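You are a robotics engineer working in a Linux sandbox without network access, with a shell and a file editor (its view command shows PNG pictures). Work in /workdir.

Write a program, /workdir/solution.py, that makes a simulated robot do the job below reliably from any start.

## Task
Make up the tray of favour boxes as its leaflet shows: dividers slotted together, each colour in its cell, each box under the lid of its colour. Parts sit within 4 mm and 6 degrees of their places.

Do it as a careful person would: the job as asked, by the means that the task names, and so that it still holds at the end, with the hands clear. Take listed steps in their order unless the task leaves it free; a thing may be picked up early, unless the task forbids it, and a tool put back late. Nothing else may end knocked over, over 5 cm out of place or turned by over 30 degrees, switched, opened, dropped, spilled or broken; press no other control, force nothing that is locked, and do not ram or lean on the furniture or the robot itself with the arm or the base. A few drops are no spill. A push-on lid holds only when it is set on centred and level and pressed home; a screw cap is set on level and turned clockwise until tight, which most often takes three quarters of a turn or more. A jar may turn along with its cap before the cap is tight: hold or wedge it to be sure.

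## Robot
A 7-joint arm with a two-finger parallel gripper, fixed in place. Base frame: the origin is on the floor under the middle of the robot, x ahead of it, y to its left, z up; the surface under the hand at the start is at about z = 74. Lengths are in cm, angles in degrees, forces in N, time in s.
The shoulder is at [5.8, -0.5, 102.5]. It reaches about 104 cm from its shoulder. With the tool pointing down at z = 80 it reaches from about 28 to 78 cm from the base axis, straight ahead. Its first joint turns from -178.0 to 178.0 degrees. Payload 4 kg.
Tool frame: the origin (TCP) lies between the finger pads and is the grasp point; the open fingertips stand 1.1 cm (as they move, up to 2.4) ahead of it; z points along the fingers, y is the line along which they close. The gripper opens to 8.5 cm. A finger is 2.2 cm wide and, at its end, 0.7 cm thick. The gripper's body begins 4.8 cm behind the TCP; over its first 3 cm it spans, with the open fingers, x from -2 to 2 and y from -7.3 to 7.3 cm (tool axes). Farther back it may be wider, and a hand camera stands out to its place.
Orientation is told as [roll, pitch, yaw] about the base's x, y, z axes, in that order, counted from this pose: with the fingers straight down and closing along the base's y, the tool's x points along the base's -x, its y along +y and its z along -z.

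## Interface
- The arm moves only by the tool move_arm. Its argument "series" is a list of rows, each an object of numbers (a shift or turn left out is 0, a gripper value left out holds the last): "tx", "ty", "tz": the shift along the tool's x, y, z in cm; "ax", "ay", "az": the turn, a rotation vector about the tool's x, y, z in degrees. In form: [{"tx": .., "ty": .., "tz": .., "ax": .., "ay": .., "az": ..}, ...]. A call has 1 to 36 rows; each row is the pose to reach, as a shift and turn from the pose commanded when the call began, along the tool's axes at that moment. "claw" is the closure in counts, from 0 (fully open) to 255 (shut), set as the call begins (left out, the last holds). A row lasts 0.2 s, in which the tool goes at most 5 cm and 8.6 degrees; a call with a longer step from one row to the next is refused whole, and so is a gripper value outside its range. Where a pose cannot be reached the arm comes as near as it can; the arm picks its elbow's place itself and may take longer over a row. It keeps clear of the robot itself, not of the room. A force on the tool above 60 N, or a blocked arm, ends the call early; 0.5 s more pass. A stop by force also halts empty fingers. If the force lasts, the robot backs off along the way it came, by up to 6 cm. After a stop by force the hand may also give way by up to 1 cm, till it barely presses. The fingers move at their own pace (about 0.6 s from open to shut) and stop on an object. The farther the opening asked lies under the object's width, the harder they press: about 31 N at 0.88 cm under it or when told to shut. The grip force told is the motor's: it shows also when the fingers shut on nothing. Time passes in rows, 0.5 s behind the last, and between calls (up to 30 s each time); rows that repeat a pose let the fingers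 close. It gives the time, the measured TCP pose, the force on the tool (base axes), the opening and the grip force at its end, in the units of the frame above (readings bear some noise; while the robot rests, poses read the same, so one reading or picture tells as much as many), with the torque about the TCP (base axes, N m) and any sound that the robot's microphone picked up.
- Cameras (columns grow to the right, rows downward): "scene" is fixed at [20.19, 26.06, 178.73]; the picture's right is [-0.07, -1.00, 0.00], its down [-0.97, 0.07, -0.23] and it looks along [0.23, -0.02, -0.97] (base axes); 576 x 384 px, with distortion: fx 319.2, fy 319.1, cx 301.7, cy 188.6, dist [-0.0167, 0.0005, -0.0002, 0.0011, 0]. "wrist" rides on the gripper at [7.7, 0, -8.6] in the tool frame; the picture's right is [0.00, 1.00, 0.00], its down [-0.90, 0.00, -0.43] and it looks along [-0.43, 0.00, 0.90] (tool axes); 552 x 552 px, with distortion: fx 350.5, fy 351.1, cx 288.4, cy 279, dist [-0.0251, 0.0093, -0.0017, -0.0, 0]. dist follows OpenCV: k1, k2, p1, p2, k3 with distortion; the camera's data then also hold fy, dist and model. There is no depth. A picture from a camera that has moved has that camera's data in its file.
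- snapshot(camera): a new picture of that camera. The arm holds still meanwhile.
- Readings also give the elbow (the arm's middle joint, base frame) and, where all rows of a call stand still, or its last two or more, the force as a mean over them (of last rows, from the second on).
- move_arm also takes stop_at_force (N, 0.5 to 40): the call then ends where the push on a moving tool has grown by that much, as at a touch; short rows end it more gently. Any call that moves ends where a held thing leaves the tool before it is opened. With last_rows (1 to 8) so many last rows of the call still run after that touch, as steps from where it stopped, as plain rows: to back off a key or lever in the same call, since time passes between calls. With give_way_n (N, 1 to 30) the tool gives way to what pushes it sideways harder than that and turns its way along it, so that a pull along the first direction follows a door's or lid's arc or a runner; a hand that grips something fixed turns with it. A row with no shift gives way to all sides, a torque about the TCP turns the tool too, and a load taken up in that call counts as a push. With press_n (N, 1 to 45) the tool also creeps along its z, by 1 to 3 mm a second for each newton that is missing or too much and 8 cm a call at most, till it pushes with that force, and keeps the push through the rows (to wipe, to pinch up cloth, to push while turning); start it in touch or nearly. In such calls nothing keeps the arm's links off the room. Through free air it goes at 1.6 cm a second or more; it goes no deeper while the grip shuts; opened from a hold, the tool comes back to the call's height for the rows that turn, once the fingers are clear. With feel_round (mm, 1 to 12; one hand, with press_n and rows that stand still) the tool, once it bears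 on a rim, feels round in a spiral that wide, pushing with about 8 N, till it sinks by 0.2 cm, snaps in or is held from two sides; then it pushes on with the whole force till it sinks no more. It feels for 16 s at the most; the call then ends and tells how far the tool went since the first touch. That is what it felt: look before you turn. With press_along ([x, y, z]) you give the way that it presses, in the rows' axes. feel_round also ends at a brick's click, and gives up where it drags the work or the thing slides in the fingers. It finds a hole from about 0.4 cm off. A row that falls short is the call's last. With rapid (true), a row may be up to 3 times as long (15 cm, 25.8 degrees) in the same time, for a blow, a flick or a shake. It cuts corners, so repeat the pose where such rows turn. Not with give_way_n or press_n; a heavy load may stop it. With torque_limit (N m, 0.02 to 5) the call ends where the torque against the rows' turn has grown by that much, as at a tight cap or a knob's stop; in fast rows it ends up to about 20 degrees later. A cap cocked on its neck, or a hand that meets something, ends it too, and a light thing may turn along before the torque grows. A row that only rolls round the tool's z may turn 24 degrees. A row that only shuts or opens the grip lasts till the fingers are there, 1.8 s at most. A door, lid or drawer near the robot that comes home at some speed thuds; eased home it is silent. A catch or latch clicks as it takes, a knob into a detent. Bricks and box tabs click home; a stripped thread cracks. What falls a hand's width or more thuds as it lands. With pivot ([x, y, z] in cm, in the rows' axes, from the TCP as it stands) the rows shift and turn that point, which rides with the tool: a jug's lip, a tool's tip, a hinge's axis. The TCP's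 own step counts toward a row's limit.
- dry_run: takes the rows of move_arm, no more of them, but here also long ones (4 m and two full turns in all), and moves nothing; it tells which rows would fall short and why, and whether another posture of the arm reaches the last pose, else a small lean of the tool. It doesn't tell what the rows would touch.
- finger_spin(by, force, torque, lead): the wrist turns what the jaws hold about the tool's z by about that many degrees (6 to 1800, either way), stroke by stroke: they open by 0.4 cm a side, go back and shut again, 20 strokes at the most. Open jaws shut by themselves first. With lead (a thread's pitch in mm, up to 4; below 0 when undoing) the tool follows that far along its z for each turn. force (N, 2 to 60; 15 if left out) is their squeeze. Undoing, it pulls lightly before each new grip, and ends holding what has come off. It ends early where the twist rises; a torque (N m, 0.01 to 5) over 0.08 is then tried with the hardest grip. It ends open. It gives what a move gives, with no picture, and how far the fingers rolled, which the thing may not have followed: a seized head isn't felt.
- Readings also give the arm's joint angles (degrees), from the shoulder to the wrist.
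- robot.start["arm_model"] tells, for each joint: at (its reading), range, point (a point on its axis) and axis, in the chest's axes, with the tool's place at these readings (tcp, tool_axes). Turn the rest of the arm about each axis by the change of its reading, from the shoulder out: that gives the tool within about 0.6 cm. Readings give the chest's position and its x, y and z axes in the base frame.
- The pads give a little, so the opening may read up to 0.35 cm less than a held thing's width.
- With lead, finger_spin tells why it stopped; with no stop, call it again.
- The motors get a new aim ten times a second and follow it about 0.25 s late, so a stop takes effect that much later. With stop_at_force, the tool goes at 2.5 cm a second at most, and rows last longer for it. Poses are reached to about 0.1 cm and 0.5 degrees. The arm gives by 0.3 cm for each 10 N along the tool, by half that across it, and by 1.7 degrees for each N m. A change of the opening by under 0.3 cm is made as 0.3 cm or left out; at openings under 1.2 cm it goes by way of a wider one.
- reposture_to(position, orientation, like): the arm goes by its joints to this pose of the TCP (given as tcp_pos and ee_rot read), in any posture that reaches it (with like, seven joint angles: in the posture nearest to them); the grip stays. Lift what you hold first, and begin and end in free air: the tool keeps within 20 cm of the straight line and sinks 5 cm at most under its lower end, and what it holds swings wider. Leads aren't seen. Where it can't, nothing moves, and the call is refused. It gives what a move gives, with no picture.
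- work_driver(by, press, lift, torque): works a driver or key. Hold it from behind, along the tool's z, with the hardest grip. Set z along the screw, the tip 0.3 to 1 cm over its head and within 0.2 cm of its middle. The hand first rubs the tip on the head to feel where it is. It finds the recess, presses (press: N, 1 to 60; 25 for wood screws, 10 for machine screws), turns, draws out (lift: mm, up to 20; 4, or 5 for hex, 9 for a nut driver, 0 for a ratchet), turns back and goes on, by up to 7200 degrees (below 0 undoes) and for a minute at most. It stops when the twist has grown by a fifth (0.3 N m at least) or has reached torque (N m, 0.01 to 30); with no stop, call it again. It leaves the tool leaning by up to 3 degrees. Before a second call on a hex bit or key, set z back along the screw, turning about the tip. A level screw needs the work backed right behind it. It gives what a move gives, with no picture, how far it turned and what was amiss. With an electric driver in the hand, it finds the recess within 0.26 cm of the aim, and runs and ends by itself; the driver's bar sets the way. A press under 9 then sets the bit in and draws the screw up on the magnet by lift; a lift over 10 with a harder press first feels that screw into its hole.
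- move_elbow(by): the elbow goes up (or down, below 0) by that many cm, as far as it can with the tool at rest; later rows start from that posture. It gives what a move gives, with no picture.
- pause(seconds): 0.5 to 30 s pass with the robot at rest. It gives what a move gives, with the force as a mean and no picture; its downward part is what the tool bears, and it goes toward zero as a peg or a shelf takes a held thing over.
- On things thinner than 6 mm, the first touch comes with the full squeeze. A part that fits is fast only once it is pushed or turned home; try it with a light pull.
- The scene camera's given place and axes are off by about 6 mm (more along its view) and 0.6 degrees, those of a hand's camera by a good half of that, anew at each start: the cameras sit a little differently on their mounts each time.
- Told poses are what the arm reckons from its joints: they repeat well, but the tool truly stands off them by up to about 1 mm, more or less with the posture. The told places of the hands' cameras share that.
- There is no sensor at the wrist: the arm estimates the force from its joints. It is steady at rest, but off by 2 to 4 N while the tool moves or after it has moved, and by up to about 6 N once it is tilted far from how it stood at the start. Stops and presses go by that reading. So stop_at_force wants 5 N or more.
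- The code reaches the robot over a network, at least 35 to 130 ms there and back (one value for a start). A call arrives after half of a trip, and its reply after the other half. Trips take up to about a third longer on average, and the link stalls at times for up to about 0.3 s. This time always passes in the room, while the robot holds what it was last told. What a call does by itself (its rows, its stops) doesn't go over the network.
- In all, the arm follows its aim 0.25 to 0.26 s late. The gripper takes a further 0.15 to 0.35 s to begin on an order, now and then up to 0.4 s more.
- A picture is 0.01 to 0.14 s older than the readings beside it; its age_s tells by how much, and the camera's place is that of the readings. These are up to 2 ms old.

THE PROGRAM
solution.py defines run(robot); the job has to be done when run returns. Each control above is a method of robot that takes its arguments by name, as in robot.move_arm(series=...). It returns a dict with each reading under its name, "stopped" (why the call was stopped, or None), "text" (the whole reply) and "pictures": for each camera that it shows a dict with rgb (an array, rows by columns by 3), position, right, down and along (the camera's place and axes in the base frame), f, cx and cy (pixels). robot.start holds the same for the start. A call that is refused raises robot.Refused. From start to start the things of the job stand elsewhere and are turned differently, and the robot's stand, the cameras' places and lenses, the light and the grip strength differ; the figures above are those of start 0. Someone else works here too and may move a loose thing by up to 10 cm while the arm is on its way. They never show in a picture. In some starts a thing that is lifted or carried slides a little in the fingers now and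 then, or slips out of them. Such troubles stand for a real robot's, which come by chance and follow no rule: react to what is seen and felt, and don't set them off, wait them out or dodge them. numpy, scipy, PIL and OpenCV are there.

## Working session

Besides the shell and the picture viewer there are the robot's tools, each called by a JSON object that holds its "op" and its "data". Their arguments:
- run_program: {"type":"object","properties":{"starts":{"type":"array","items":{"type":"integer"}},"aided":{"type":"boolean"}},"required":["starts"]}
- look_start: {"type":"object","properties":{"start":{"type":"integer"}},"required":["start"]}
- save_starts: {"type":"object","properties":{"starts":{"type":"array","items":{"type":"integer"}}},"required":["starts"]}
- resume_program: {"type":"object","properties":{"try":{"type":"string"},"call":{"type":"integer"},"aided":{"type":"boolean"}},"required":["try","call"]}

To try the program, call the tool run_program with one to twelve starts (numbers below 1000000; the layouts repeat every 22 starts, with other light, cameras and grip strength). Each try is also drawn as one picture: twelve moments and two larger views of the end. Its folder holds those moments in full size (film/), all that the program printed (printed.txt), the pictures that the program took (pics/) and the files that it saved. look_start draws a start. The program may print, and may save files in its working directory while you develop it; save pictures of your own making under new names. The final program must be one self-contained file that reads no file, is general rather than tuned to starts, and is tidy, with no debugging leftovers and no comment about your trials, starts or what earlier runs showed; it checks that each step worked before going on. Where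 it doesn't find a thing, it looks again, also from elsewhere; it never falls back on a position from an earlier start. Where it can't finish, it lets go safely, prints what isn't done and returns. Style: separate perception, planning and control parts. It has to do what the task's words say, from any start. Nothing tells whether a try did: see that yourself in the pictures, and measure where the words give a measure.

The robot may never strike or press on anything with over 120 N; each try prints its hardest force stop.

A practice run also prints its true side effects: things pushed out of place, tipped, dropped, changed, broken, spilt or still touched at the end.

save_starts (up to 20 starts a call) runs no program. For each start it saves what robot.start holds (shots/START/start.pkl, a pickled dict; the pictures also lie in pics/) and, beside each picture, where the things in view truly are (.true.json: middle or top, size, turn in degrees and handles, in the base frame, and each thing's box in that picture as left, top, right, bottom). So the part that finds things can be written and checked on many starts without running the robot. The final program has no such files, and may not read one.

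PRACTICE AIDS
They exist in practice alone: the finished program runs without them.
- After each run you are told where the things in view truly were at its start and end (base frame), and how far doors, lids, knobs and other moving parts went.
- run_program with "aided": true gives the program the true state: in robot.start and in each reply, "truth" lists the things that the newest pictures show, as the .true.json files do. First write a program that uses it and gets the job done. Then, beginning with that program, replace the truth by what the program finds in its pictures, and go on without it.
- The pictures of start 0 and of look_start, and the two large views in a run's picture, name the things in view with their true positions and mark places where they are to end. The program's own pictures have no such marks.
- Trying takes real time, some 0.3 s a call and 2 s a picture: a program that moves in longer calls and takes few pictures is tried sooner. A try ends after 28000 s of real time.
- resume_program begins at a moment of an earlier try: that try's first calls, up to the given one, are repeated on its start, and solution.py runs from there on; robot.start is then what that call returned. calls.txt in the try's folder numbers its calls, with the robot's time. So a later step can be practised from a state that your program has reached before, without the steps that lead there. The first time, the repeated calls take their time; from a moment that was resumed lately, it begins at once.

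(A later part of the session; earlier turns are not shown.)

```bash
cd /workdir; ls; ls src dev runs tmp; wc -l src/*.py dev/*.py; cat src/a_model.py
```

```text
dev
pics
runs
shots
solution.py
src
start0
tmp
dev:
ba0.py
leaf0.py
lib.py
main_survey.py
ortho0.py
t1.py
t2.py
t3.py

runs:
002_start1
004_start0
005_start0
006_start0
007_start1
007_start10
007_start11
007_start2
007_start3
007_start4
007_start5
007_start6
007_start7
007_start8
007_start9

src:
a_model.py
b_vision.py
c_detect.py
e_plan.py
f_control.py

tmp:
ba0.pkl
cols.pkl
crop.py
kin.py
m1.png
m2.png
mont.py
tab.py
tab2.py
  263 src/a_model.py
  183 src/b_vision.py
  264 src/c_detect.py
   65 src/e_plan.py
   66 src/f_control.py
  108 dev/ba0.py
   30 dev/leaf0.py
   25 dev/lib.py
   15 dev/main_survey.py
   21 dev/ortho0.py
   13 dev/t1.py
   40 dev/t2.py
   25 dev/t3.py
 1118 total
"""Makes up a tray of favour boxes: dividers, six boxes and their lids, as the leaflet shows.

The parts of the program, in order: the kit's and the hand's geometry, perception, planning,
control, and the job itself. Lengths are in cm, angles in degrees, all in the base frame.
"""
import itertools

import cv2
import numpy as np
from scipy.optimize import linear_sum_assignment
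from scipy.spatial.transform import Rotation

# ======================================================================================
# Geometry
# ======================================================================================

TABLE_Z = 74.0
SHOULDER = np.array([6.0, 0.0, 102.5])
UP = np.array([0.0, 0.0, 1.0])
TOOL_DOWN = np.diag([-1.0, 1.0, -1.0])
COLOURS = ("red", "yellow", "green", "pink", "blue", "white")

TRAY_LENGTH, TRAY_WIDTH, TRAY_HEIGHT, TRAY_WALL = 16.5, 11.05, 2.5, 0.25
BOX_SIDE, BOX_HEIGHT, CARD = 4.8, 4.0, 0.15
LID_SIDE, LID_HEIGHT = 5.2, 1.6
LONG_LENGTH, SHORT_LENGTH, DIVIDER_HEIGHT, DIVIDER_THICKNESS = 15.8, 10.35, 2.2, 0.35
CELL_PITCH, SLOT_WIDTH = 5.45, 0.5
RACK_PITCH, RACK_FLOOR, RACK_TOP = 3.8, 1.0, 1.5
LEAFLET_WIDTH, LEAFLET_HEIGHT, LEAFLET_SLOPE, LEAFLET_FOOT = 41.3, 29.5, 60.0, 1.2


def turn(axis, degrees):
    return Rotation.from_euler(axis, degrees, degrees=True).as_matrix()


def wrap(angle, period=360.0):
    return (angle + period / 2) % period - period / 2


def unit(vector):
    return vector / np.maximum(np.linalg.norm(vector, axis=-1, keepdims=True), 1e-9)


def bearing(vector):
    return float(np.degrees(np.arctan2(vector[1], vector[0])))


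class Pose:
    """A rigid transform: axes R (as columns) and origin t."""

    def __init__(self, t=(0, 0, 0), R=np.eye(3)):
        self.t, self.R = np.array(t, float), np.array(R, float)

    @staticmethod
    def flat(x, y, z, yaw=0.0):
        return Pose((x, y, z), turn("z", yaw))

    def __matmul__(self, other):
        return Pose(self.R @ other.t + self.t, self.R @ other.R)

    def inverse(self):
        return Pose(-self.R.T @ self.t, self.R.T)

    def apply(self, points):
        return np.asarray(points, float) @ self.R.T + self.t

    def local(self, points):
        return (np.asarray(points, float) - self.t) @ self.R

    def shifted(self, shift):
        return Pose(self.t + shift, self.R)

    def raised(self, height):
        return self.shifted(height * UP)

    def angle_to(self, other):
        return float(np.degrees(Rotation.from_matrix(self.R.T @ other.R).magnitude()))

    @property
    def yaw(self):
        return bearing(self.R[:, 0])

    @property
    def tilt(self):
        return float(np.degrees(np.arccos(np.clip(self.R[2, 2], -1, 1))))


def block(x0, x1, y0, y1, z0, z1):
    return [[min(x0, x1), min(y0, y1), min(z0, z1)], [max(x0, x1), max(y0, y1), max(z0, z1)]]


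def outline(length, width, z, inset=0.0):
    """The four sides of a level rectangle, each stopping `inset` short of the corners."""
    x, y = length / 2, width / 2
    return ([((inset - x, s * y, z), (x - inset, s * y, z)) for s in (-1, 1)]
            + [((s * x, inset - y, z), (s * x, y - inset, z)) for s in (-1, 1)])


def uprights(length, width, z0, z1):
    return [((i * length / 2, j * width / 2, z0), (i * length / 2, j * width / 2, z1))
            for i in (-1, 1) for j in (-1, 1)]


def walls(length, width, z0, z1, thickness):
    x, y = length / 2, width / 2
    return ([block(-x, x, s * y, s * (y - thickness), z0, z1) for s in (-1, 1)]
            + [block(s * x, s * (x - thickness), -y, y, z0, z1) for s in (-1, 1)])


def wall_points(length, width, heights):
    return [np.add(a, np.subtract(b, a) * k) for z in heights
            for a, b in outline(length, width, z) for k in (0.15, 0.32, 0.5, 0.68, 0.85)]


def face_points(length, width, z, count=4):
    return [(x, y, z) for x in np.linspace(-length / 2, length / 2, count)
            for y in np.linspace(-width / 2, width / 2, count)]


class Shape:
    """A part, with its origin under its middle: solid blocks, sampled edges and colour probes.

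    `edges` holds (segments, weight) pairs; edges of weight 1 are those that always show well.
    """

    def __init__(self, size, blocks, edges=(), probes=None, spacing=0.3):
        self.size = np.array(size, float)
        self.blocks = np.array(blocks, float)
        self.probes = {name: np.array(points, float) for name, points in (probes or {}).items()}
        samples = []
        segments = [(segment, weight) for group, weight in edges for segment in group]
        for number, (segment, weight) in enumerate(segments):
            a, b = np.array(segment, float)
            length = np.linalg.norm(b - a)
            count = max(3, int(min(length / spacing, 24)))
            margin = min(0.2 / length, 0.35)
            samples += [np.r_[a + (b - a) * k, (b - a) / length, weight, number]
                        for k in np.linspace(margin, 1 - margin, count)]
        samples = np.array(samples).reshape(-1, 8)
        self.points, self.tangents = samples[:, :3], samples[:, 3:6]
        self.weights, self.edge_of = samples[:, 6], samples[:, 7].astype(int)


def open_box_shape(length, width, height, wall, probes):
    inner = (length - 2 * wall, width - 2 * wall)
    blocks = walls(length, width, 0, height, wall)
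    blocks.append(block(-length / 2, length / 2, -width / 2, width / 2, 0, wall))
    edges = [(outline(length, width, height) + outline(*inner, height), 1.0),
             (outline(length, width, 0) + uprights(length, width, 0, height), 0.4),
             (outline(*inner, wall), 0.15)]
    return Shape((length, width, height), blocks, edges, probes)


def lid_shape():
    side, top, inner = LID_SIDE, LID_HEIGHT, LID_SIDE - 2 * CARD
    blocks = walls(side, side, 0, top, CARD)
    blocks.append(block(-side / 2, side / 2, -side / 2, side / 2, top - CARD, top))
    edges = [(outline(side, side, top), 1.0),
             (outline(3.93, 3.93, top, 0.3) + outline(3.67, 3.67, top, 0.2), 0.7),
             (outline(side, side, 0) + uprights(side, side, 0, top), 0.4)]
    ring = [(0.33 * np.cos(a), 0.33 * np.sin(a), top) for a in np.arange(8) * np.pi / 4]
    probes = {"paint": wall_points(2.5, 2.5, [top]) + wall_points(side, side, [top / 2]),
              "emblem": ring, "lining": face_points(inner - 1, inner - 1, top - CARD)}
    return Shape((side, side, top), blocks, edges, probes)


def divider_shape(length, slots, slots_up):
    half, y, top = length / 2, DIVIDER_THICKNESS / 2, DIVIDER_HEIGHT
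    mouth, back = (top, 0.0) if slots_up else (0.0, top)
    cuts = [-half] + [x + s * SLOT_WIDTH / 2 for x in slots for s in (-1, 1)] + [half]
    blocks = [block(-half, half, -y, y, back, top / 2)]
    blocks += [block(a, b, -y, y, top / 2, mouth) for a, b in zip(cuts[::2], cuts[1::2])]
    lips = [-half] + [x + s * (SLOT_WIDTH / 2 + 0.09) for x in slots for s in (-1, 1)] + [half]
    along = {back: [((-half, s * y, back), (half, s * y, back)) for s in (-1, 1)],
             mouth: [((a, s * y, mouth), (b, s * y, mouth))
                     for a, b in zip(lips[::2], lips[1::2]) for s in (-1, 1)]}
    ends = {z: [((x, -y, z), (x, y, z)) for x in (-half, half)] for z in (0.0, top)}
    slot_lips = [((x, -y, mouth), (x, y, mouth)) for x in lips[1:-1]]
    edges = [(along[top] + ends[top], 1.0),
             (along[0.0] + ends[0.0] + slot_lips + uprights(length, 2 * y, 0, top), 0.5)]
    spots = [x for x in np.linspace(0.6 - half, half - 0.6, 14) if min(abs(x - np.array(slots))) > 0.6]
    probes = {"paint": [(x, 0, top) for x in spots] + [(x, s * y, 1.5) for x in spots for s in (-1, 1)]}
    return Shape((length, 2 * y, top), blocks, edges, probes)


def rack_shape():
    rails = [(k * RACK_PITCH + s * 0.25, k * RACK_PITCH + s) for k in (-1, 0, 1) for s in (-1, 1)]
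    blocks = [block(-4.5, 4.5, -5.35, 5.35, 0, RACK_FLOOR)]
    blocks += [block(-4.5, 4.5, a, b, RACK_FLOOR, RACK_TOP) for a, b in rails]
    edges = [(outline(9, 10.7, RACK_FLOOR), 1.0), (outline(9, 10.7, 0), 0.4),
             ([((-4.5, b, RACK_TOP), (4.5, b, RACK_TOP)) for _, b in rails], 0.4),
             ([((x, a, RACK_TOP), (x, b, RACK_TOP)) for a, b in rails for x in (-4.5, 4.5)], 0.4)]
    paint = [(x, y, RACK_FLOOR) for x in np.linspace(-4, 4, 7) for y in (-5.05, -1.9, 1.9, 5.05)]
    return Shape((9, 10.7, RACK_FLOOR), blocks, edges, {"paint": paint})


BOX = open_box_shape(BOX_SIDE, BOX_SIDE, BOX_HEIGHT, CARD, {
    "paint": wall_points(BOX_SIDE, BOX_SIDE, (1.2, 2.2, 3.2)),
    "rim": wall_points(BOX_SIDE - CARD, BOX_SIDE - CARD, [BOX_HEIGHT]),
    "lining": wall_points(BOX_SIDE - 2 * CARD, BOX_SIDE - 2 * CARD, (1.2, 2.6)) + face_points(3, 3, CARD)})
TRAY = open_box_shape(TRAY_LENGTH, TRAY_WIDTH, TRAY_HEIGHT, TRAY_WALL, {
    "paint": face_points(14, 9, TRAY_WALL, 6) + wall_points(TRAY_LENGTH, TRAY_WIDTH, [1.4])})
LID = lid_shape()
LONG = divider_shape(LONG_LENGTH, (-CELL_PITCH / 2, CELL_PITCH / 2), slots_up=True)
SHORT = divider_shape(SHORT_LENGTH, (0.0,), slots_up=False)
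RACK = rack_shape()


class Body:
    """A shape at a pose."""

    def __init__(self, shape, pose):
        self.shape, self.pose = shape, pose

    @property
    def middle(self):
        return self.pose.apply([0, 0, self.shape.size[2] / 2])

    def points(self):
        return self.pose.apply(self.shape.points)

    def corners(self):
        return self.pose.apply([corner for low, high in self.shape.blocks
                                for corner in itertools.product(*zip(low, high))])

    def hides(self, points, eye, margin):
        """Which points lie behind this body (grown by the margin), as seen from the eye."""
        start = self.pose.local(points)[:, None]
        ray = self.pose.local(eye) - start
        ray[np.abs(ray) < 1e-9] = 1e-9
        a = (self.shape.blocks[:, 0] - margin - start) / ray
        b = (self.shape.blocks[:, 1] + margin - start) / ray
        enter, leave = np.minimum(a, b).max(2), np.maximum(a, b).min(2)
        return ((enter < leave) & (leave > 0) & (enter < 1)).any(1)

    def distance(self, points):
        """The least distance from this body to any of the points (below 0 if one is inside)."""
        local = self.pose.local(points)[:, None]
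        outside = np.maximum(self.shape.blocks[:, 0] - local, local - self.shape.blocks[:, 1])
        depth = np.minimum(outside.max(2), 0)
        return float((np.linalg.norm(np.maximum(outside, 0), axis=2) + depth).min())


def fingertip_reach(opening):
    """How far the fingertips stand ahead of the TCP: the fingers swing on parallel links."""
    return 1.05 + 0.955 * (np.sqrt(5.715 ** 2 - (opening / 2 - 0.49) ** 2) - 4.304)


def finger_blocks(opening):
    tip, y = fingertip_reach(opening), opening / 2
    blocks = []
    for s in (-1, 1):
        blocks += [block(-1.1, 1.1, s * y, s * (y + 0.75), tip - 3.9, tip),
                   block(-1.1, 1.1, s * y, s * (y + 1.45), tip - 3.9, tip - 1.3),
                   block(-1.95, 1.95, s * (y - 0.1), s * (y + 3.2), tip - 6.5, tip - 3.5)]
    return blocks


def hand_shape(opening, with_camera=False):
    blocks = finger_blocks(opening) + [block(-2, 2, -7.3, 7.3, -9, -4.4)]
    if with_camera:
        blocks += [block(-5, 11, -5.5, 5.5, -17, -6.5), block(-5.5, 5.5, -5.5, 5.5, -36, -8)]
    return Shape((0, 0, 0), blocks)
```

```bash
cd /workdir; cat src/b_vision.py
```

```text
# ======================================================================================
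# Perception: pictures, and fitting a shape's edges to them
# ======================================================================================

EDGE_NOISE = 0.7    # px for one edge sample; large, because the samples of an edge err together
RESTING = (3.0, 3.0, 0.01, 0.02, 0.02, 20.0)    # how free a pose is: x, y, z, then the turns


class View:
    """One picture with its camera; `mount` corrects the camera's told place and axes."""

    def __init__(self, picture, hand=None, mount=np.zeros(6)):
        u, _, vt = np.linalg.svd(np.array([picture[k] for k in ("right", "down", "along")]).T)
        self.told = Pose(picture["position"], u @ vt)
        self.focal = np.array([picture["f"], picture.get("fy", picture["f"])])
        self.centre = np.array([picture["cx"], picture["cy"]])
        self.distortion = np.array(picture.get("dist", np.zeros(5)), float)
        self.rgb = cv2.GaussianBlur(picture["rgb"].astype(np.float32), (0, 0), 0.6)
        self.size = np.array(self.rgb.shape[1::-1])
        smooth = cv2.blur(self.rgb, (5, 1))
        self.grain = float(np.median(np.linalg.norm(smooth[1:] - smooth[:-1], axis=2)))
        self.hand = hand
        self.set_mount(mount)

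    def set_mount(self, mount):
        self.camera = self.told @ Pose(mount[:3], Rotation.from_rotvec(mount[3:], degrees=True).as_matrix())

    def project(self, points):
        local = self.camera.local(points)
        depth = np.maximum(local[..., 2], 1e-3)
        x, y = np.clip(local[..., 0] / depth, -2, 2), np.clip(local[..., 1] / depth, -2, 2)
        k1, k2, p1, p2, k3 = self.distortion
        r = x * x + y * y
        scale = 1 + r * (k1 + r * (k2 + r * k3))
        return np.stack([x * scale + 2 * p1 * x * y + p2 * (r + 2 * x * x),
                         y * scale + p1 * (r + 2 * y * y) + 2 * p2 * x * y], -1) * self.focal + self.centre

    def sensitivity(self, points, normals):
        """Pixels moved along each normal for each cm that its point moves (one 3-vector a point)."""
        base = self.project(points)
        return np.stack([((self.project(points + 0.01 * axis) - base) * normals).sum(1) * 100
                         for axis in np.eye(3)], 1)

    def framed(self, pixels, border):
        return ((pixels > border) & (pixels < self.size - 1 - border)).all(-1)

    def sample(self, pixels):
        pixels = pixels.astype(np.float32)
        return cv2.remap(self.rgb, pixels[..., 0], pixels[..., 1], cv2.INTER_CUBIC,
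                         borderMode=cv2.BORDER_REPLICATE)

    def shows(self, points, body=None, others=()):
        """Which points are in the picture and not behind their own body, the others or the hand."""
        seen = self.framed(self.project(points), 5)
        screens = [(other, 0.04) for other in others] + [(body, -0.004), (self.hand, 0.1)]
        for screen, margin in screens:
            if screen is not None and seen.any():
                seen[seen] = ~screen.hides(points[seen], self.camera.t, margin)
        return seen

    def colours(self, body, probe, others=()):
        """The colours at those of a body's probes that face the camera well enough."""
        points = body.pose.apply(body.shape.probes[probe])
        seen = self.shows(points, body, others)
        if probe == "paint":
            for shift in 0.012 * np.linalg.norm(body.middle - self.camera.t) * self.camera.R.T[:2]:
                seen &= ~body.hides(points, self.camera.t + 8 * shift, -0.004)
                seen &= ~body.hides(points, self.camera.t - 8 * shift, -0.004)
        return self.sample(self.project(points[seen])[None])[0] if seen.any() else np.zeros((0, 3))


class Trace:
    """The picture's gradient across every visible edge sample of a body."""

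    def __init__(self, view, body, others, reach):
        shape = body.shape
        points = body.points()
        pixels = view.project(points)
        ahead = view.project(points + 0.01 * shape.tangents @ body.pose.R.T) - pixels
        scale = view.focal[0] / np.linalg.norm(points - view.camera.t, axis=1)
        long_enough = np.linalg.norm(ahead, axis=1) * 100 > 0.2 * scale
        self.view = view
        self.index = np.flatnonzero(view.shows(points, body, others) & long_enough)
        self.pixels = pixels[self.index]
        self.weights = shape.weights[self.index]
        tangents = unit(ahead[self.index])
        self.normals = tangents[:, ::-1] * [1, -1]
        steps = np.arange(-2 * np.ceil(reach) - 1, 2 * np.ceil(reach) + 2) / 2
        self.steps = steps[1:-1]
        self.gradient = np.zeros((0, len(self.steps)))
        if len(self.index):
            line = self.pixels[:, None] + steps[:, None] * self.normals[:, None]
            profile = np.mean([view.sample(line + k * tangents[:, None]) for k in (-2, -1, 0, 1, 2)], 0)
            self.gradient = np.linalg.norm(profile[:, 2:] - profile[:, :-2], axis=2)

    def nearest_edges(self, spread):
        """For each sample: the offset (px) of the likeliest edge nearby, and whether there is one."""
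        g, steps = self.gradient, self.steps
        peak = (g[:, 1:-1] >= g[:, :-2]) & (g[:, 1:-1] > g[:, 2:])
        peak &= g[:, 1:-1] > max(3.0, 2.5 * self.view.grain)
        merit = peak * np.sqrt(g[:, 1:-1]) * np.exp(-0.5 * (steps[1:-1] / spread) ** 2)
        row, best = np.arange(len(g)), merit.argmax(1) + 1
        before, at, after = g[row, best - 1], g[row, best], g[row, best + 1]
        fraction = 0.25 * (before - after) / np.minimum(before - 2 * at + after, -1e-6)
        return steps[best] + np.clip(fraction, -0.5, 0.5), peak.any(1)


def pose_jacobian(view, body, index, normals, frame):
    """Pixels along the normals per cm of shift and per degree of turn, in the given frame."""
    points = body.pose.apply(body.shape.points[index])
    rate = view.sensitivity(points, normals)
    return np.c_[rate @ frame.R, np.radians(np.cross(points - frame.t, rate) @ frame.R)]


def displaced(body, step, frame):
    spin = Rotation.from_rotvec(frame.R @ step[3:], degrees=True).as_matrix()
    pose = Pose(spin @ (body.pose.t - frame.t) + frame.t + frame.R @ step[:3], spin @ body.pose.R)
    return Body(body.shape, pose)


def search(view, body, ranges, others=(), frame=None):
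    """The best match of the body's edges on a grid of displacements: ranges are {freedom: reach}."""
    frame = frame or Pose(body.middle)
    trace = Trace(view, body, others, 1)
    if len(trace.index) < 8:
        return body
    jacobian = pose_jacobian(view, body, trace.index, trace.normals, frame)[:, list(ranges)]
    swing = np.abs(jacobian) * list(ranges.values())
    trace = Trace(view, body, others, min(swing.sum(1).max() + 1, 70))
    counts = np.clip(np.ceil(swing.max(0) / 0.9), 1, 11)
    grid = np.array(list(itertools.product(*[np.linspace(-r, r, 2 * int(n) + 1)
                                             for r, n in zip(ranges.values(), counts)])))
    coarseness = max((swing.max(0) / counts).max(), 1.0)
    strength = (trace.gradient / (trace.gradient + 6 + 4 * view.grain)).astype(np.float32)
    strength = cv2.dilate(strength, np.ones((1, 2 * int(coarseness - 0.5) + 1)))
    strength -= 0.5 * cv2.blur(strength, (int(12 * coarseness) + 1, 1))
    column = np.rint((grid @ jacobian.T - trace.steps[0]) * 2).astype(np.int32)
    column = np.clip(column, 0, len(trace.steps) - 1)
    merit = strength[np.arange(len(strength)), column] @ trace.weights
    merit -= 0.01 * trace.weights.sum() * ((grid / list(ranges.values())) ** 2).sum(1)
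    step = np.zeros(6)
    step[list(ranges)] = grid[merit.argmax()]
    body = displaced(body, step, frame)
    if coarseness > 1.3:
        return search(view, body, {k: 1.6 * r / n for (k, r), n in zip(ranges.items(), counts)}, others, frame)
    return body


def refine(views, body, freedom=RESTING, others=(), frame=None):
    """Robust least-squares fit of the body's edges; `freedom` is the spread allowed about its pose."""
    frame = frame or Pose(body.middle)
    prior = 1 / np.square(freedom)
    total = np.zeros(6)
    fitted = body
    for spread in (1.5, 1.0, 0.8):
        traces = [trace for trace in (Trace(view, fitted, others, 3) for view in views) if len(trace.index)]
        if not traces:
            break
        jacobian = np.vstack([pose_jacobian(t.view, fitted, t.index, t.normals, frame) for t in traces])
        offset, found = (np.concatenate(part) for part in zip(*[t.nearest_edges(spread) for t in traces]))
        weight = np.concatenate([t.weights for t in traces]) * found / EDGE_NOISE ** 2
        step = np.zeros(6)
        for _ in range(4):
            robust = weight / (1 + ((offset - jacobian @ step) / (0.55 * spread)) ** 2)
            step = np.linalg.solve(jacobian.T @ (jacobian * robust[:, None]) + np.diag(prior),
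                                   jacobian.T @ (robust * offset) - prior * total)
        total += step
        fitted = displaced(body, total, frame)
    return fitted


def support(view, body, others=()):
    """How well the picture bears a body out: (share of its visible edges found, share of it in view)."""
    trace = Trace(view, body, others, 3)
    main = body.shape.weights == 1
    in_view = main[trace.index].sum() / main.sum()
    if len(trace.index) < 8:
        return 0.0, in_view
    offset, found = trace.nearest_edges(1.0)
    hit = found & (np.abs(offset) < 0.9)
    return float(np.average(hit, weights=trace.weights ** 2)), in_view
```

```bash
cd /workdir; cat src/c_detect.py
```

```text
# ======================================================================================
# Perception: finding the parts and telling their colours
# ======================================================================================


class Plan:
    """A picture redrawn as a map of one level plane."""

    def __init__(self, view, height, middle, radius, cell):
        self.middle, self.cell, self.height = np.array(middle[:2], float), cell, height
        self.half = int(radius / cell)
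        axis = np.arange(-self.half, self.half + 1) * cell
        x, y = np.meshgrid(axis + self.middle[0], axis + self.middle[1])
        points = np.dstack([x, y, np.full_like(x, height)])
        self.rgb = view.sample(view.project(points))
        coarse = points[::3, ::3]
        valid = view.shows(coarse.reshape(-1, 3)).reshape(coarse.shape[:2]).astype(np.uint8)
        valid = cv2.resize(valid, x.shape[::-1], interpolation=cv2.INTER_NEAREST)
        self.valid = cv2.erode(valid, np.ones((5, 5))).astype(np.float32)

    def place(self, column, row, yaw=0.0):
        offset = turn("z", yaw)[:2, :2] @ (np.array([column, row]) - self.half) * self.cell
        return self.middle + offset

    def turned(self, image, yaw):
        matrix = cv2.getRotationMatrix2D((self.half, self.half), yaw, 1)
        return cv2.warpAffine(image, matrix, image.shape[1::-1])


def shifted(image, right, down):
    return cv2.warpAffine(image, np.float32([[1, 0, -right], [0, 1, -down]]), image.shape[1::-1])


def rectangles(view, length, width, height, middle, radius, count):
    """Places (x, y, yaw) where a level rectangle of that size may lie, the likeliest first."""
    cell = max(0.03 * width, 0.11, radius / 190)
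    plan = Plan(view, height, middle, radius, cell)
    smooth = cv2.GaussianBlur(plan.rgb, (0, 0), 0.8)
    gx, gy = (cv2.Sobel(smooth, cv2.CV_32F, dx, 1 - dx, scale=1 / 4) for dx in (1, 0))
    xx, yy, xy = ((a * b).sum(2) for a, b in ((gx, gx), (gy, gy), (gx, gy)))
    energy = np.sqrt(xx + yy) + 1e-3
    gain = plan.valid / (energy * (energy + 5 + 3 * view.grain))
    cos2, sin2 = (xx - yy) * gain, 2 * xy * gain
    best = np.zeros(xx.shape, np.float32)
    best_yaw = np.zeros(xx.shape, np.float32)
    step = 5 if length < 8 else 2.5
    for yaw in np.arange(0, 90, step):
        angle = np.radians(2 * yaw)
        across = plan.turned(cos2 * np.float32(np.cos(angle)) + sin2 * np.float32(np.sin(angle)), yaw)
        across = np.sign(across) * np.maximum(np.abs(across) - 0.15, 0)
        for a, b, extra in ((length, width, 0), (width, length, 90))[:1 + (length != width)]:
            ends = cv2.blur(np.maximum(across, 0), (1, max(int(0.85 * b / cell), 1)))
            sides = cv2.blur(np.maximum(-across, 0), (max(int(0.85 * a / cell), 1), 1))
            four = [shifted(ends, s * a / 2 / cell, 0) for s in (-1, 1)]
            four += [shifted(sides, 0, s * b / 2 / cell) for s in (-1, 1)]
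            score = plan.turned(np.prod(np.array(four) + 0.06, 0), -yaw)
            best_yaw[score > best] = yaw + extra
            best = np.maximum(best, score)
    peaks = (best == cv2.dilate(best, np.ones((7, 7)))) & (best > 0.2 ** 4)
    rows, columns = np.nonzero(peaks)
    order = np.argsort(-best[rows, columns])[:count]
    return [(*plan.place(columns[k], rows[k]), float(best_yaw[rows[k], columns[k]])) for k in order]


# Paints against the bare table, on a face that looks up: log(R/G), log(B/G), log brightness.
PAINTS = {"red": (0.99, 0.07, -0.85), "yellow": (0.22, -1.14, -0.35), "green": (-0.55, -0.41, -0.8),
          "pink": (0.39, 0.09, -0.08), "blue": (-0.32, 0.62, -0.72), "white": (0.0, 0.0, 0.15),
          "brown": (0.24, -0.37, -0.5)}


def tint(rgb, white):
    level = np.log((np.maximum(rgb, 0) + 6) / (white + 6))
    return np.stack([level[..., 0] - level[..., 1], level[..., 2] - level[..., 1], level.mean(-1)], -1)


def table_colour(view, middle, radius):
    """The colour of the bare table round a place: the cooler, brighter part of what lies there."""
    angles = np.radians(np.arange(0, 360, 6))
    ring = np.vstack([np.c_[middle[0] + r * np.cos(angles), middle[1] + r * np.sin(angles),
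                            np.full(len(angles), TABLE_Z)] for r in (radius + 1.5, radius + 3, radius + 5)])
    ring = ring[view.shows(ring)]
    colours = view.sample(view.project(ring)[None])[0] if len(ring) > 10 else view.rgb[::9, ::9].reshape(-1, 3)
    colours = colours[colours.min(1) >= np.percentile(colours.min(1), 35)]
    order = np.argsort(colours[:, 2] / (colours[:, 0] + 1))
    return np.median(colours[order[int(0.4 * len(order)):int(0.9 * len(order)) + 1]], 0)


def paint_misfit(tints, paint, faintest=0.7, shade=0.0):
    """How unlike a paint the tints are (about 1 is near); blur and shade make a paint look fainter."""
    hue, brightness = np.array(PAINTS[paint][:2]), PAINTS[paint][2] - shade
    strength = np.clip(tints[..., :2] @ hue / max(hue @ hue, 1e-6), faintest, 1.25)
    off_hue = np.linalg.norm(tints[..., :2] - strength[..., None] * hue, axis=-1)
    off_brightness = np.maximum(np.abs(tints[..., 2] - brightness) - 0.22, 0)
    return np.hypot(off_hue / (0.06 + 0.06 * np.linalg.norm(hue)), off_brightness / 0.15)


def appearance(view, body, others=()):
    """(paint, misfit): the paint that a body placed here would have, and how badly the colours fit."""
    white = table_colour(view, body.middle, np.hypot(*body.shape.size[:2]) / 2)
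    tints = {probe: tint(view.colours(body, probe, others), white) for probe in body.shape.probes}
    paint = tints["paint"]
    if body.shape not in (BOX, LID):
        if len(paint) < 4:
            return "brown", np.inf
        paint[:, 2] = PAINTS["brown"][2]
        return "brown", float(np.percentile(paint_misfit(paint, "brown", 0.6), 75))
    side_share = 0.3 if body.shape is BOX or body.pose.tilt > 45 else 0.1
    if len(paint) >= 5:
        misfits = {c: np.percentile(paint_misfit(paint, c, 0.7 - side_share, side_share), 60) for c in COLOURS}
    elif len(tints.get("rim", ())) >= 5:
        misfits = {c: np.median(paint_misfit(tints["rim"], c, 0.25)) + 0.5 for c in COLOURS}
    else:
        return None, np.inf
    colour = min(misfits, key=misfits.get)
    misfit = misfits[colour]
    if len(tints["lining"]) >= 4:
        lining = tints["lining"]
        darkness = 0.25 if body.shape is BOX else 0.05
        misfit = max(misfit, np.percentile(np.linalg.norm(lining[:, :2], axis=1), 70) / 0.08,
                     (np.median(lining[:, 2]) + darkness) / 0.05)
    if len(tints.get("emblem", ())) >= 4 and colour != "yellow":
        gold = PAINTS[colour][1] - np.percentile(tints["emblem"][:, 1], 25)
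        misfit = max(misfit, (0.25 - gold) / 0.05)
    return colour, float(misfit)


class Sighting:
    """A body found in a picture, with its paint and how well the picture bears it out."""

    def __init__(self, view, body, others=()):
        self.view, self.body = view, body
        self.support, self.in_view = support(view, body, others)
        self.colour, self.misfit = appearance(view, body, others)
        self.merit = self.support - 0.06 * self.misfit - 0.2 * (1 - self.in_view)

    @property
    def sound(self):
        return self.support > 0.5 and self.misfit < 2.2 and self.in_view > 0.4


def track(view, body, reach, others=(), freedom=RESTING, turn_reach=4.0):
    """The body fitted anew within `reach` of where it was."""
    return refine([view], search(view, body, {0: reach, 1: reach, 5: turn_reach}, others), freedom, others)


def overlap(a, b):
    """Whether two bodies would stand in each other's place."""
    gap = np.linalg.norm(a.middle[:2] - b.middle[:2])
    return gap < 0.42 * (min(a.shape.size[:2]) + min(b.shape.size[:2]))


def find_standing(view, shapes, middle, radius, freedom=RESTING):
    """Sightings of the given shapes standing on the table, the best first, none in another's place."""
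    sightings = []
    for shape in shapes:
        count = 14 if shape in (BOX, LID) else 3
        for x, y, yaw in rectangles(view, *shape.size[:2], TABLE_Z + shape.size[2], middle, radius, count):
            body = Body(shape, Pose.flat(x, y, TABLE_Z, yaw))
            if appearance(view, body)[1] < 4:
                sightings.append(Sighting(view, track(view, body, 0.3, freedom=freedom)))
    kept = []
    for sighting in sorted((s for s in sightings if s.sound), key=lambda s: -s.merit):
        if not any(overlap(sighting.body, other.body) for other in kept):
            kept.append(sighting)
    return kept


def find_racked(view, rack):
    """Sightings of the dividers that stand in the rack's grooves."""
    sightings = []
    for groove in (-1, 0, 1):
        pose = rack.pose @ Pose((0, groove * RACK_PITCH, RACK_FLOOR))
        for shape in (LONG, SHORT):
            body = Body(shape, pose)
            body = search(view, body, {0: 1.2, 1: 0.15, 5: 1.0}, [rack], Pose(body.middle, pose.R))
            sighting = Sighting(view, refine([view], body, others=[rack]), [rack])
            ends = sighting.body.pose.apply([(s * (shape.size[0] / 2 - 0.3), 0, DIVIDER_HEIGHT) for s in (-1, 1)])
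            ends = tint(view.sample(view.project(ends)[None])[0], table_colour(view, rack.middle, 8))
            if sighting.sound and sighting.support > 0.6 and (ends[:, 1] < -0.12).all():
                sightings.append(sighting)
                break
    return sightings


def read_leaflet(view, middle, facing):
    """(merit, the leaflet's pose, its colour plan) from the panel that shows the tray from above.

    The panel's six squares are sought on the leaflet's slope, for every place and heading.
    """
    pitch, panel = 2.97, (14.9, 6.15)
    rise, run = np.sin(np.radians(LEAFLET_SLOPE)), np.cos(np.radians(LEAFLET_SLOPE))
    white = table_colour(view, middle, 6)
    spots = [(du, dv) for du in (-0.55, 0.55) for dv in (-0.55, 0.55)]
    fits = {}
    for v in sorted({row * pitch + dv for row in (0.5, -0.5) for _, dv in spots}):
        plan = Plan(view, TABLE_Z + LEAFLET_FOOT + (panel[1] + v) * rise, middle, 36, 0.3)
        tints = tint(plan.rgb, white)
        fits[v] = np.dstack([np.exp(-0.1 * paint_misfit(tints, c, 0.5, 0.15) ** 2) * plan.valid for c in COLOURS])
    best = (0.0, None, None)
    for yaw in facing + np.arange(-48, 49, 3):
        axes = turn("z", yaw)[:2, :2] / plan.cell
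        cells = np.array([np.min([shifted_channels(fits[row * pitch + dv],
                                                   axes @ (column * pitch + du, (row * pitch + dv) * run))
                                  for du, dv in spots], 0) for row in (0.5, -0.5) for column in (-1, 0, 1)])
        score = cells.max(0).mean(-1) * cells.max(-1).mean(0)
        row, column = np.unravel_index(score.argmax(), score.shape)
        if score[row, column] > best[0]:
            foot = plan.place(column, row) - turn("z", yaw)[:2, :2] @ (panel[0], panel[1] * run)
            chosen = cells[:, row, column]
            picks = linear_sum_assignment(-chosen)[1]
            merit = float(score[row, column]) if chosen[np.arange(6), picks].min() > 0.25 else 0.0
            if merit > best[0]:
                pose = Pose((*foot, TABLE_Z + LEAFLET_FOOT), turn("z", yaw) @ turn("x", LEAFLET_SLOPE))
                best = (merit, pose, [COLOURS[k] for k in picks])
    return best


def shifted_channels(image, shift):
    return np.roll(image, np.rint(-shift[::-1]).astype(int), (0, 1))


def calibrate(tracks, mount):
    """The camera's mount error that makes all pictures agree on where the bodies stand.

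    `tracks` lists, for each body, its (view, fitted body) pairs. Returns the mount and the bodies.
    """
    bodies = [Body(track_[-1][1].shape, Pose.flat(*track_[-1][1].pose.t[:2], TABLE_Z, track_[-1][1].pose.yaw))
              for track_ in tracks]
    marks = []
    for number, track_ in enumerate(tracks):
        for view, body in track_:
            trace = Trace(view, body, (), 3)
            if len(trace.index) < 8:
                continue
            offset, found = trace.nearest_edges(1.0)
            period = 90 if body.shape in (BOX, LID) else 180
            twist = Pose(R=turn("z", period * round((body.pose.yaw - bodies[number].pose.yaw) / period)))
            marks.append((number, view, twist.apply(body.shape.points[trace.index]), trace.normals,
                          trace.pixels + offset[:, None] * trace.normals, trace.weights * found))
    views = {id(mark[1]): mark[1] for mark in marks}.values()
    weight = np.concatenate([mark[5] for mark in marks])

    def poses(x):
        return [Pose.flat(a, b, TABLE_Z, yaw) for a, b, yaw in x[6:].reshape(-1, 3)]

    def residuals(x):
        for view in views:
            view.set_mount(x[:6])
        placed = poses(x)
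        return np.concatenate([((view.project(placed[number].apply(points)) - pixels) * normals).sum(1)
                               for number, view, points, normals, pixels, _ in marks])

    x = np.r_[mount, np.ravel([(*body.pose.t[:2], body.pose.yaw) for body in bodies])]
    base = residuals(x)
    jacobian = np.array([(residuals(x + 1e-3 * axis) - base) * 1e3 for axis in np.eye(len(x))]).T
    for scale in (30, 10, 4, 2, 1, 0.6, 0.4, 0.4):
        error = residuals(x)
        robust = weight / (1 + (error / scale) ** 2)
        x = x - np.linalg.solve(jacobian.T @ (jacobian * robust[:, None]) + 0.1 * np.eye(len(x)),
                                jacobian.T @ (robust * error))
    scatter = float(np.median(np.abs(residuals(x)[weight > 0.5])))
    return x[:6], [Body(body.shape, pose) for body, pose in zip(bodies, poses(x))], scatter
```

```bash
cd /workdir; cat src/e_plan.py src/f_control.py dev/lib.py dev/main_survey.py
```

```text
# ======================================================================================
# Planning: tool poses, reach and clearance
# ======================================================================================

WRIST_LENGTH = 30.94    # from the wrist's bend to the TCP
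REACH = (26.0, 72.3)    # of the wrist's bend, from the shoulder
CAMERA_OFFSET = np.array([7.7, 0.0, -8.6])


def tool_pose(position, heading, pitch=0.0, roll=0.0):
    """Fingers down, the camera looking toward `heading`; pitch swings the tips that way too."""
    return Pose(position, turn("z", heading) @ turn("y", -pitch) @ turn("x", roll) @ TOOL_DOWN)


def tool_angles(pose):
    heading, pitch, roll = Rotation.from_matrix(pose.R @ TOOL_DOWN).as_euler("ZYX", degrees=True)
    return np.array([heading, -pitch, roll])


def azimuth(point):
    return bearing(point - SHOULDER)


def radius(point):
    return float(np.linalg.norm((point - SHOULDER)[:2]))


def around(azimuth_, radius_, z):
    return np.r_[SHOULDER[:2] + radius_ * turn("z", azimuth_)[:2, 0], z]


def wrist_turn(pose):
    """Roughly the last joint's angle at this pose: 0 with the camera on the side away from the robot."""
    return wrap(tool_angles(pose)[0] - azimuth(pose.t) + 180)


def reachable(pose):
    return REACH[0] < np.linalg.norm(pose.apply([0, 0, -WRIST_LENGTH]) - SHOULDER) < REACH[1]


def path_between(start, goal, start_turn, pace):
    """Poses along a straight line, turning the way round that keeps the last joint off its stop."""
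    a, b = tool_angles(start), tool_angles(goal)
    a[0] = azimuth(start.t) + start_turn - 180
    b[0] = azimuth(goal.t) + wrist_turn(goal) - 180
    if abs(wrap(b[0] - a[0])) < 25:
        b[0] = a[0] + wrap(b[0] - a[0])
    count = int(np.ceil(1.3 * max(np.linalg.norm(goal.t - start.t) / pace, np.linalg.norm(b - a) / 7.5, 0.1)))
    share = np.arange(1, count + 1) / count
    share -= 0.3 * np.sin(2 * np.pi * share) / (2 * np.pi)
    return [tool_pose(start.t + k * (goal.t - start.t), *(a + k * (b - a))) for k in share]


def survey_poses():
    """Poses high over the table, from which the hand's camera covers all that the arm can reach."""
    inner = [tool_pose(around(a, 50, TABLE_Z + 34), a - 180) for a in (70, 35, 0)]
    outer = [tool_pose(around(a, 66, TABLE_Z + 34), a - 180, -14) for a in (-20, 7, 34, 61)]
    return inner + outer


def viewpoint(target, heading, height, back=0.0):
    """A pose with the TCP `height` over the table and drawn back, so that the target shows in full."""
    return tool_pose(np.r_[target[:2] - back * turn("z", heading)[:2, 0], TABLE_Z + height], heading)


# ======================================================================================
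# Control: the arm and its gripper
# ======================================================================================

FULL_OPENING = 8.5


class Arm:
    """Moves the tool to poses in the base frame, and keeps track of the pose last commanded."""

    def __init__(self, robot):
        self.robot = robot
        self.reading = robot.start
        self.aim = self.pose

    @property
    def pose(self):
        turned = Rotation.from_euler("xyz", self.reading["ee_rot"], degrees=True).as_matrix()
        return Pose(self.reading["tcp_pos"], turned @ TOOL_DOWN)

    @property
    def opening(self):
        return self.reading["grip_width"]

    @property
    def wrist_turn(self):
        turn_ = wrist_turn(self.aim)
        return turn_ + 360 * round((self.reading["joint angles"][6] - turn_) / 360)

    def follow(self, poses, **options):
        """Runs through the poses; returns why the arm stopped early, or None."""
        for first in range(0, len(poses), 20):
            part = poses[first:first + 20]
            rows = []
            for pose in part:
                step = self.aim.inverse() @ pose
                values = np.r_[step.t, Rotation.from_matrix(step.R).as_rotvec(degrees=True)]
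                rows.append(dict(zip(("tx", "ty", "tz", "ax", "ay", "az"), map(float, values))))
            self.reading = self.robot.move_arm(series=rows, **options)
            stopped = self.reading["stopped"]
            self.take_stock(part[-1], stopped)
            if stopped:
                return stopped
        return None

    def take_stock(self, asked, stopped):
        """Works out what is now commanded: what was asked, unless the readings say otherwise."""
        pose = self.pose
        slack = np.array([0.12, 0.12, 0.0 if stopped else 0.12])
        position = pose.t + np.clip(asked.t - pose.t, -slack, slack)
        far = np.linalg.norm(asked.t[:2] - pose.t[:2]) > 0.5
        self.aim = Pose(pose.t if far else position, asked.R if asked.angle_to(pose) < 1.0 else pose.R)

    def move(self, goal, pace=4.5, **options):
        return self.follow(path_between(self.aim, goal, self.wrist_turn, pace), **options)

    def set_opening(self, width):
        claw = int(np.clip(round(255 * (1 - width / FULL_OPENING)), 0, 255))
        self.follow([self.aim], claw=claw)

    def picture(self):
        """(the hand camera's picture, the hand as a body)"""
        picture = self.robot.snapshot(camera="wrist")["pictures"]["wrist"]
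        return picture, Body(hand_shape(self.opening), self.pose)
import pickle, json, glob, sys, os, numpy as np, cv2
np.set_printoptions(precision=3,suppress=True,linewidth=170)
for f in sorted(glob.glob('/workdir/src/*.py')): exec(compile(open(f).read(),f,'exec'))
def tool_pose(r): return Pose(r['tcp_pos'],Rotation.from_euler('xyz',r['ee_rot'],degrees=True).as_matrix()@TOOL_DOWN)
def mkview(r,pic,mount=np.zeros(6)): return View(pic,Body(hand_shape(r['grip_width']),tool_pose(r)),mount)
def draw(view,bodies,scale=2,others=None,hand=False):
    im=cv2.resize(np.clip(view.rgb,0,255).astype(np.uint8)[...,::-1],None,fx=scale,fy=scale,interpolation=cv2.INTER_CUBIC)
    for b in bodies:
        t=Trace(view,b,[o for o in (bodies if others is None else others) if o is not b],3)
        if not len(t.index): continue
        off,f=t.nearest_edges(1.0)
        for p,ok in zip(t.pixels,f&(abs(off)<.9)):
            cv2.circle(im,tuple(int(v) for v in np.round(((p+.5)*scale-.5)*16)),14,(0,255,0) if ok else (255,0,255),-1,cv2.LINE_AA,4)
    if hand:
        u,v=np.meshgrid(np.arange(0,552,2.),np.arange(0,552,2.)); d=np.c_[(np.c_[u.ravel(),v.ravel()]-view.centre)/view.focal,np.ones(u.size)]
        m=view.hand.hides(view.camera.apply(d*30),view.camera.t,0.1).reshape(u.shape).astype(np.uint8)
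        m=cv2.resize(m,im.shape[1::-1],interpolation=cv2.INTER_NEAREST)
        cv2.drawContours(im,cv2.findContours(m,cv2.RETR_LIST,cv2.CHAIN_APPROX_NONE)[0],-1,(0,255,255),1)
    return im
def sheet(ims,cols,out='/workdir/tmp/m1.png'):
    ims=list(ims)
    while len(ims)%cols: ims.append(ims[0]*0)
    cv2.imwrite(out,np.vstack([np.hstack(ims[i:i+cols]) for i in range(0,len(ims),cols)]))
def shape_of(n): return TRAY if 'tray' in n else LID if 'lid' in n else BOX if 'box' in n else LONG if 'long' in n else SHORT if 'short' in n else RACK
def true_body(t): return Body(shape_of(t['name']),Pose.flat(t['centre'][0],t['centre'][1],t['foot_top_z'][0],t['yaw']))
import pickle
def run(robot):
    arm=Arm(robot); LOG=[]
    def snap(tag):
        r=robot.snapshot(camera='wrist')
        LOG.append((tag,{k:v for k,v in arm.reading.items() if k not in('pictures','truth')},r['pictures']['wrist'],r.get('truth')))
    def go(p):
        s=arm.move(p); print(np.round(arm.pose.t-p.t,2),round(arm.pose.angle_to(p),2),s,arm.reading['joint angles'])
    go(Pose((*arm.pose.t[:2],108),arm.pose.R))
    for p in survey_poses(): go(p); snap('survey')
    tray=np.array([t for t in robot.start['truth'] if 'tray' in t['name']][0]['centre']); A=azimuth(tray)
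    go(viewpoint(tray,A-180,34,0))
    for rel,h,b in((-315,18,0),(-225,10,3),(-135,18,0),(-45,10,3)):
        go(viewpoint(tray,A+rel,h,b)); snap('calib')
    pickle.dump(LOG,open('log.pkl','wb'))
```

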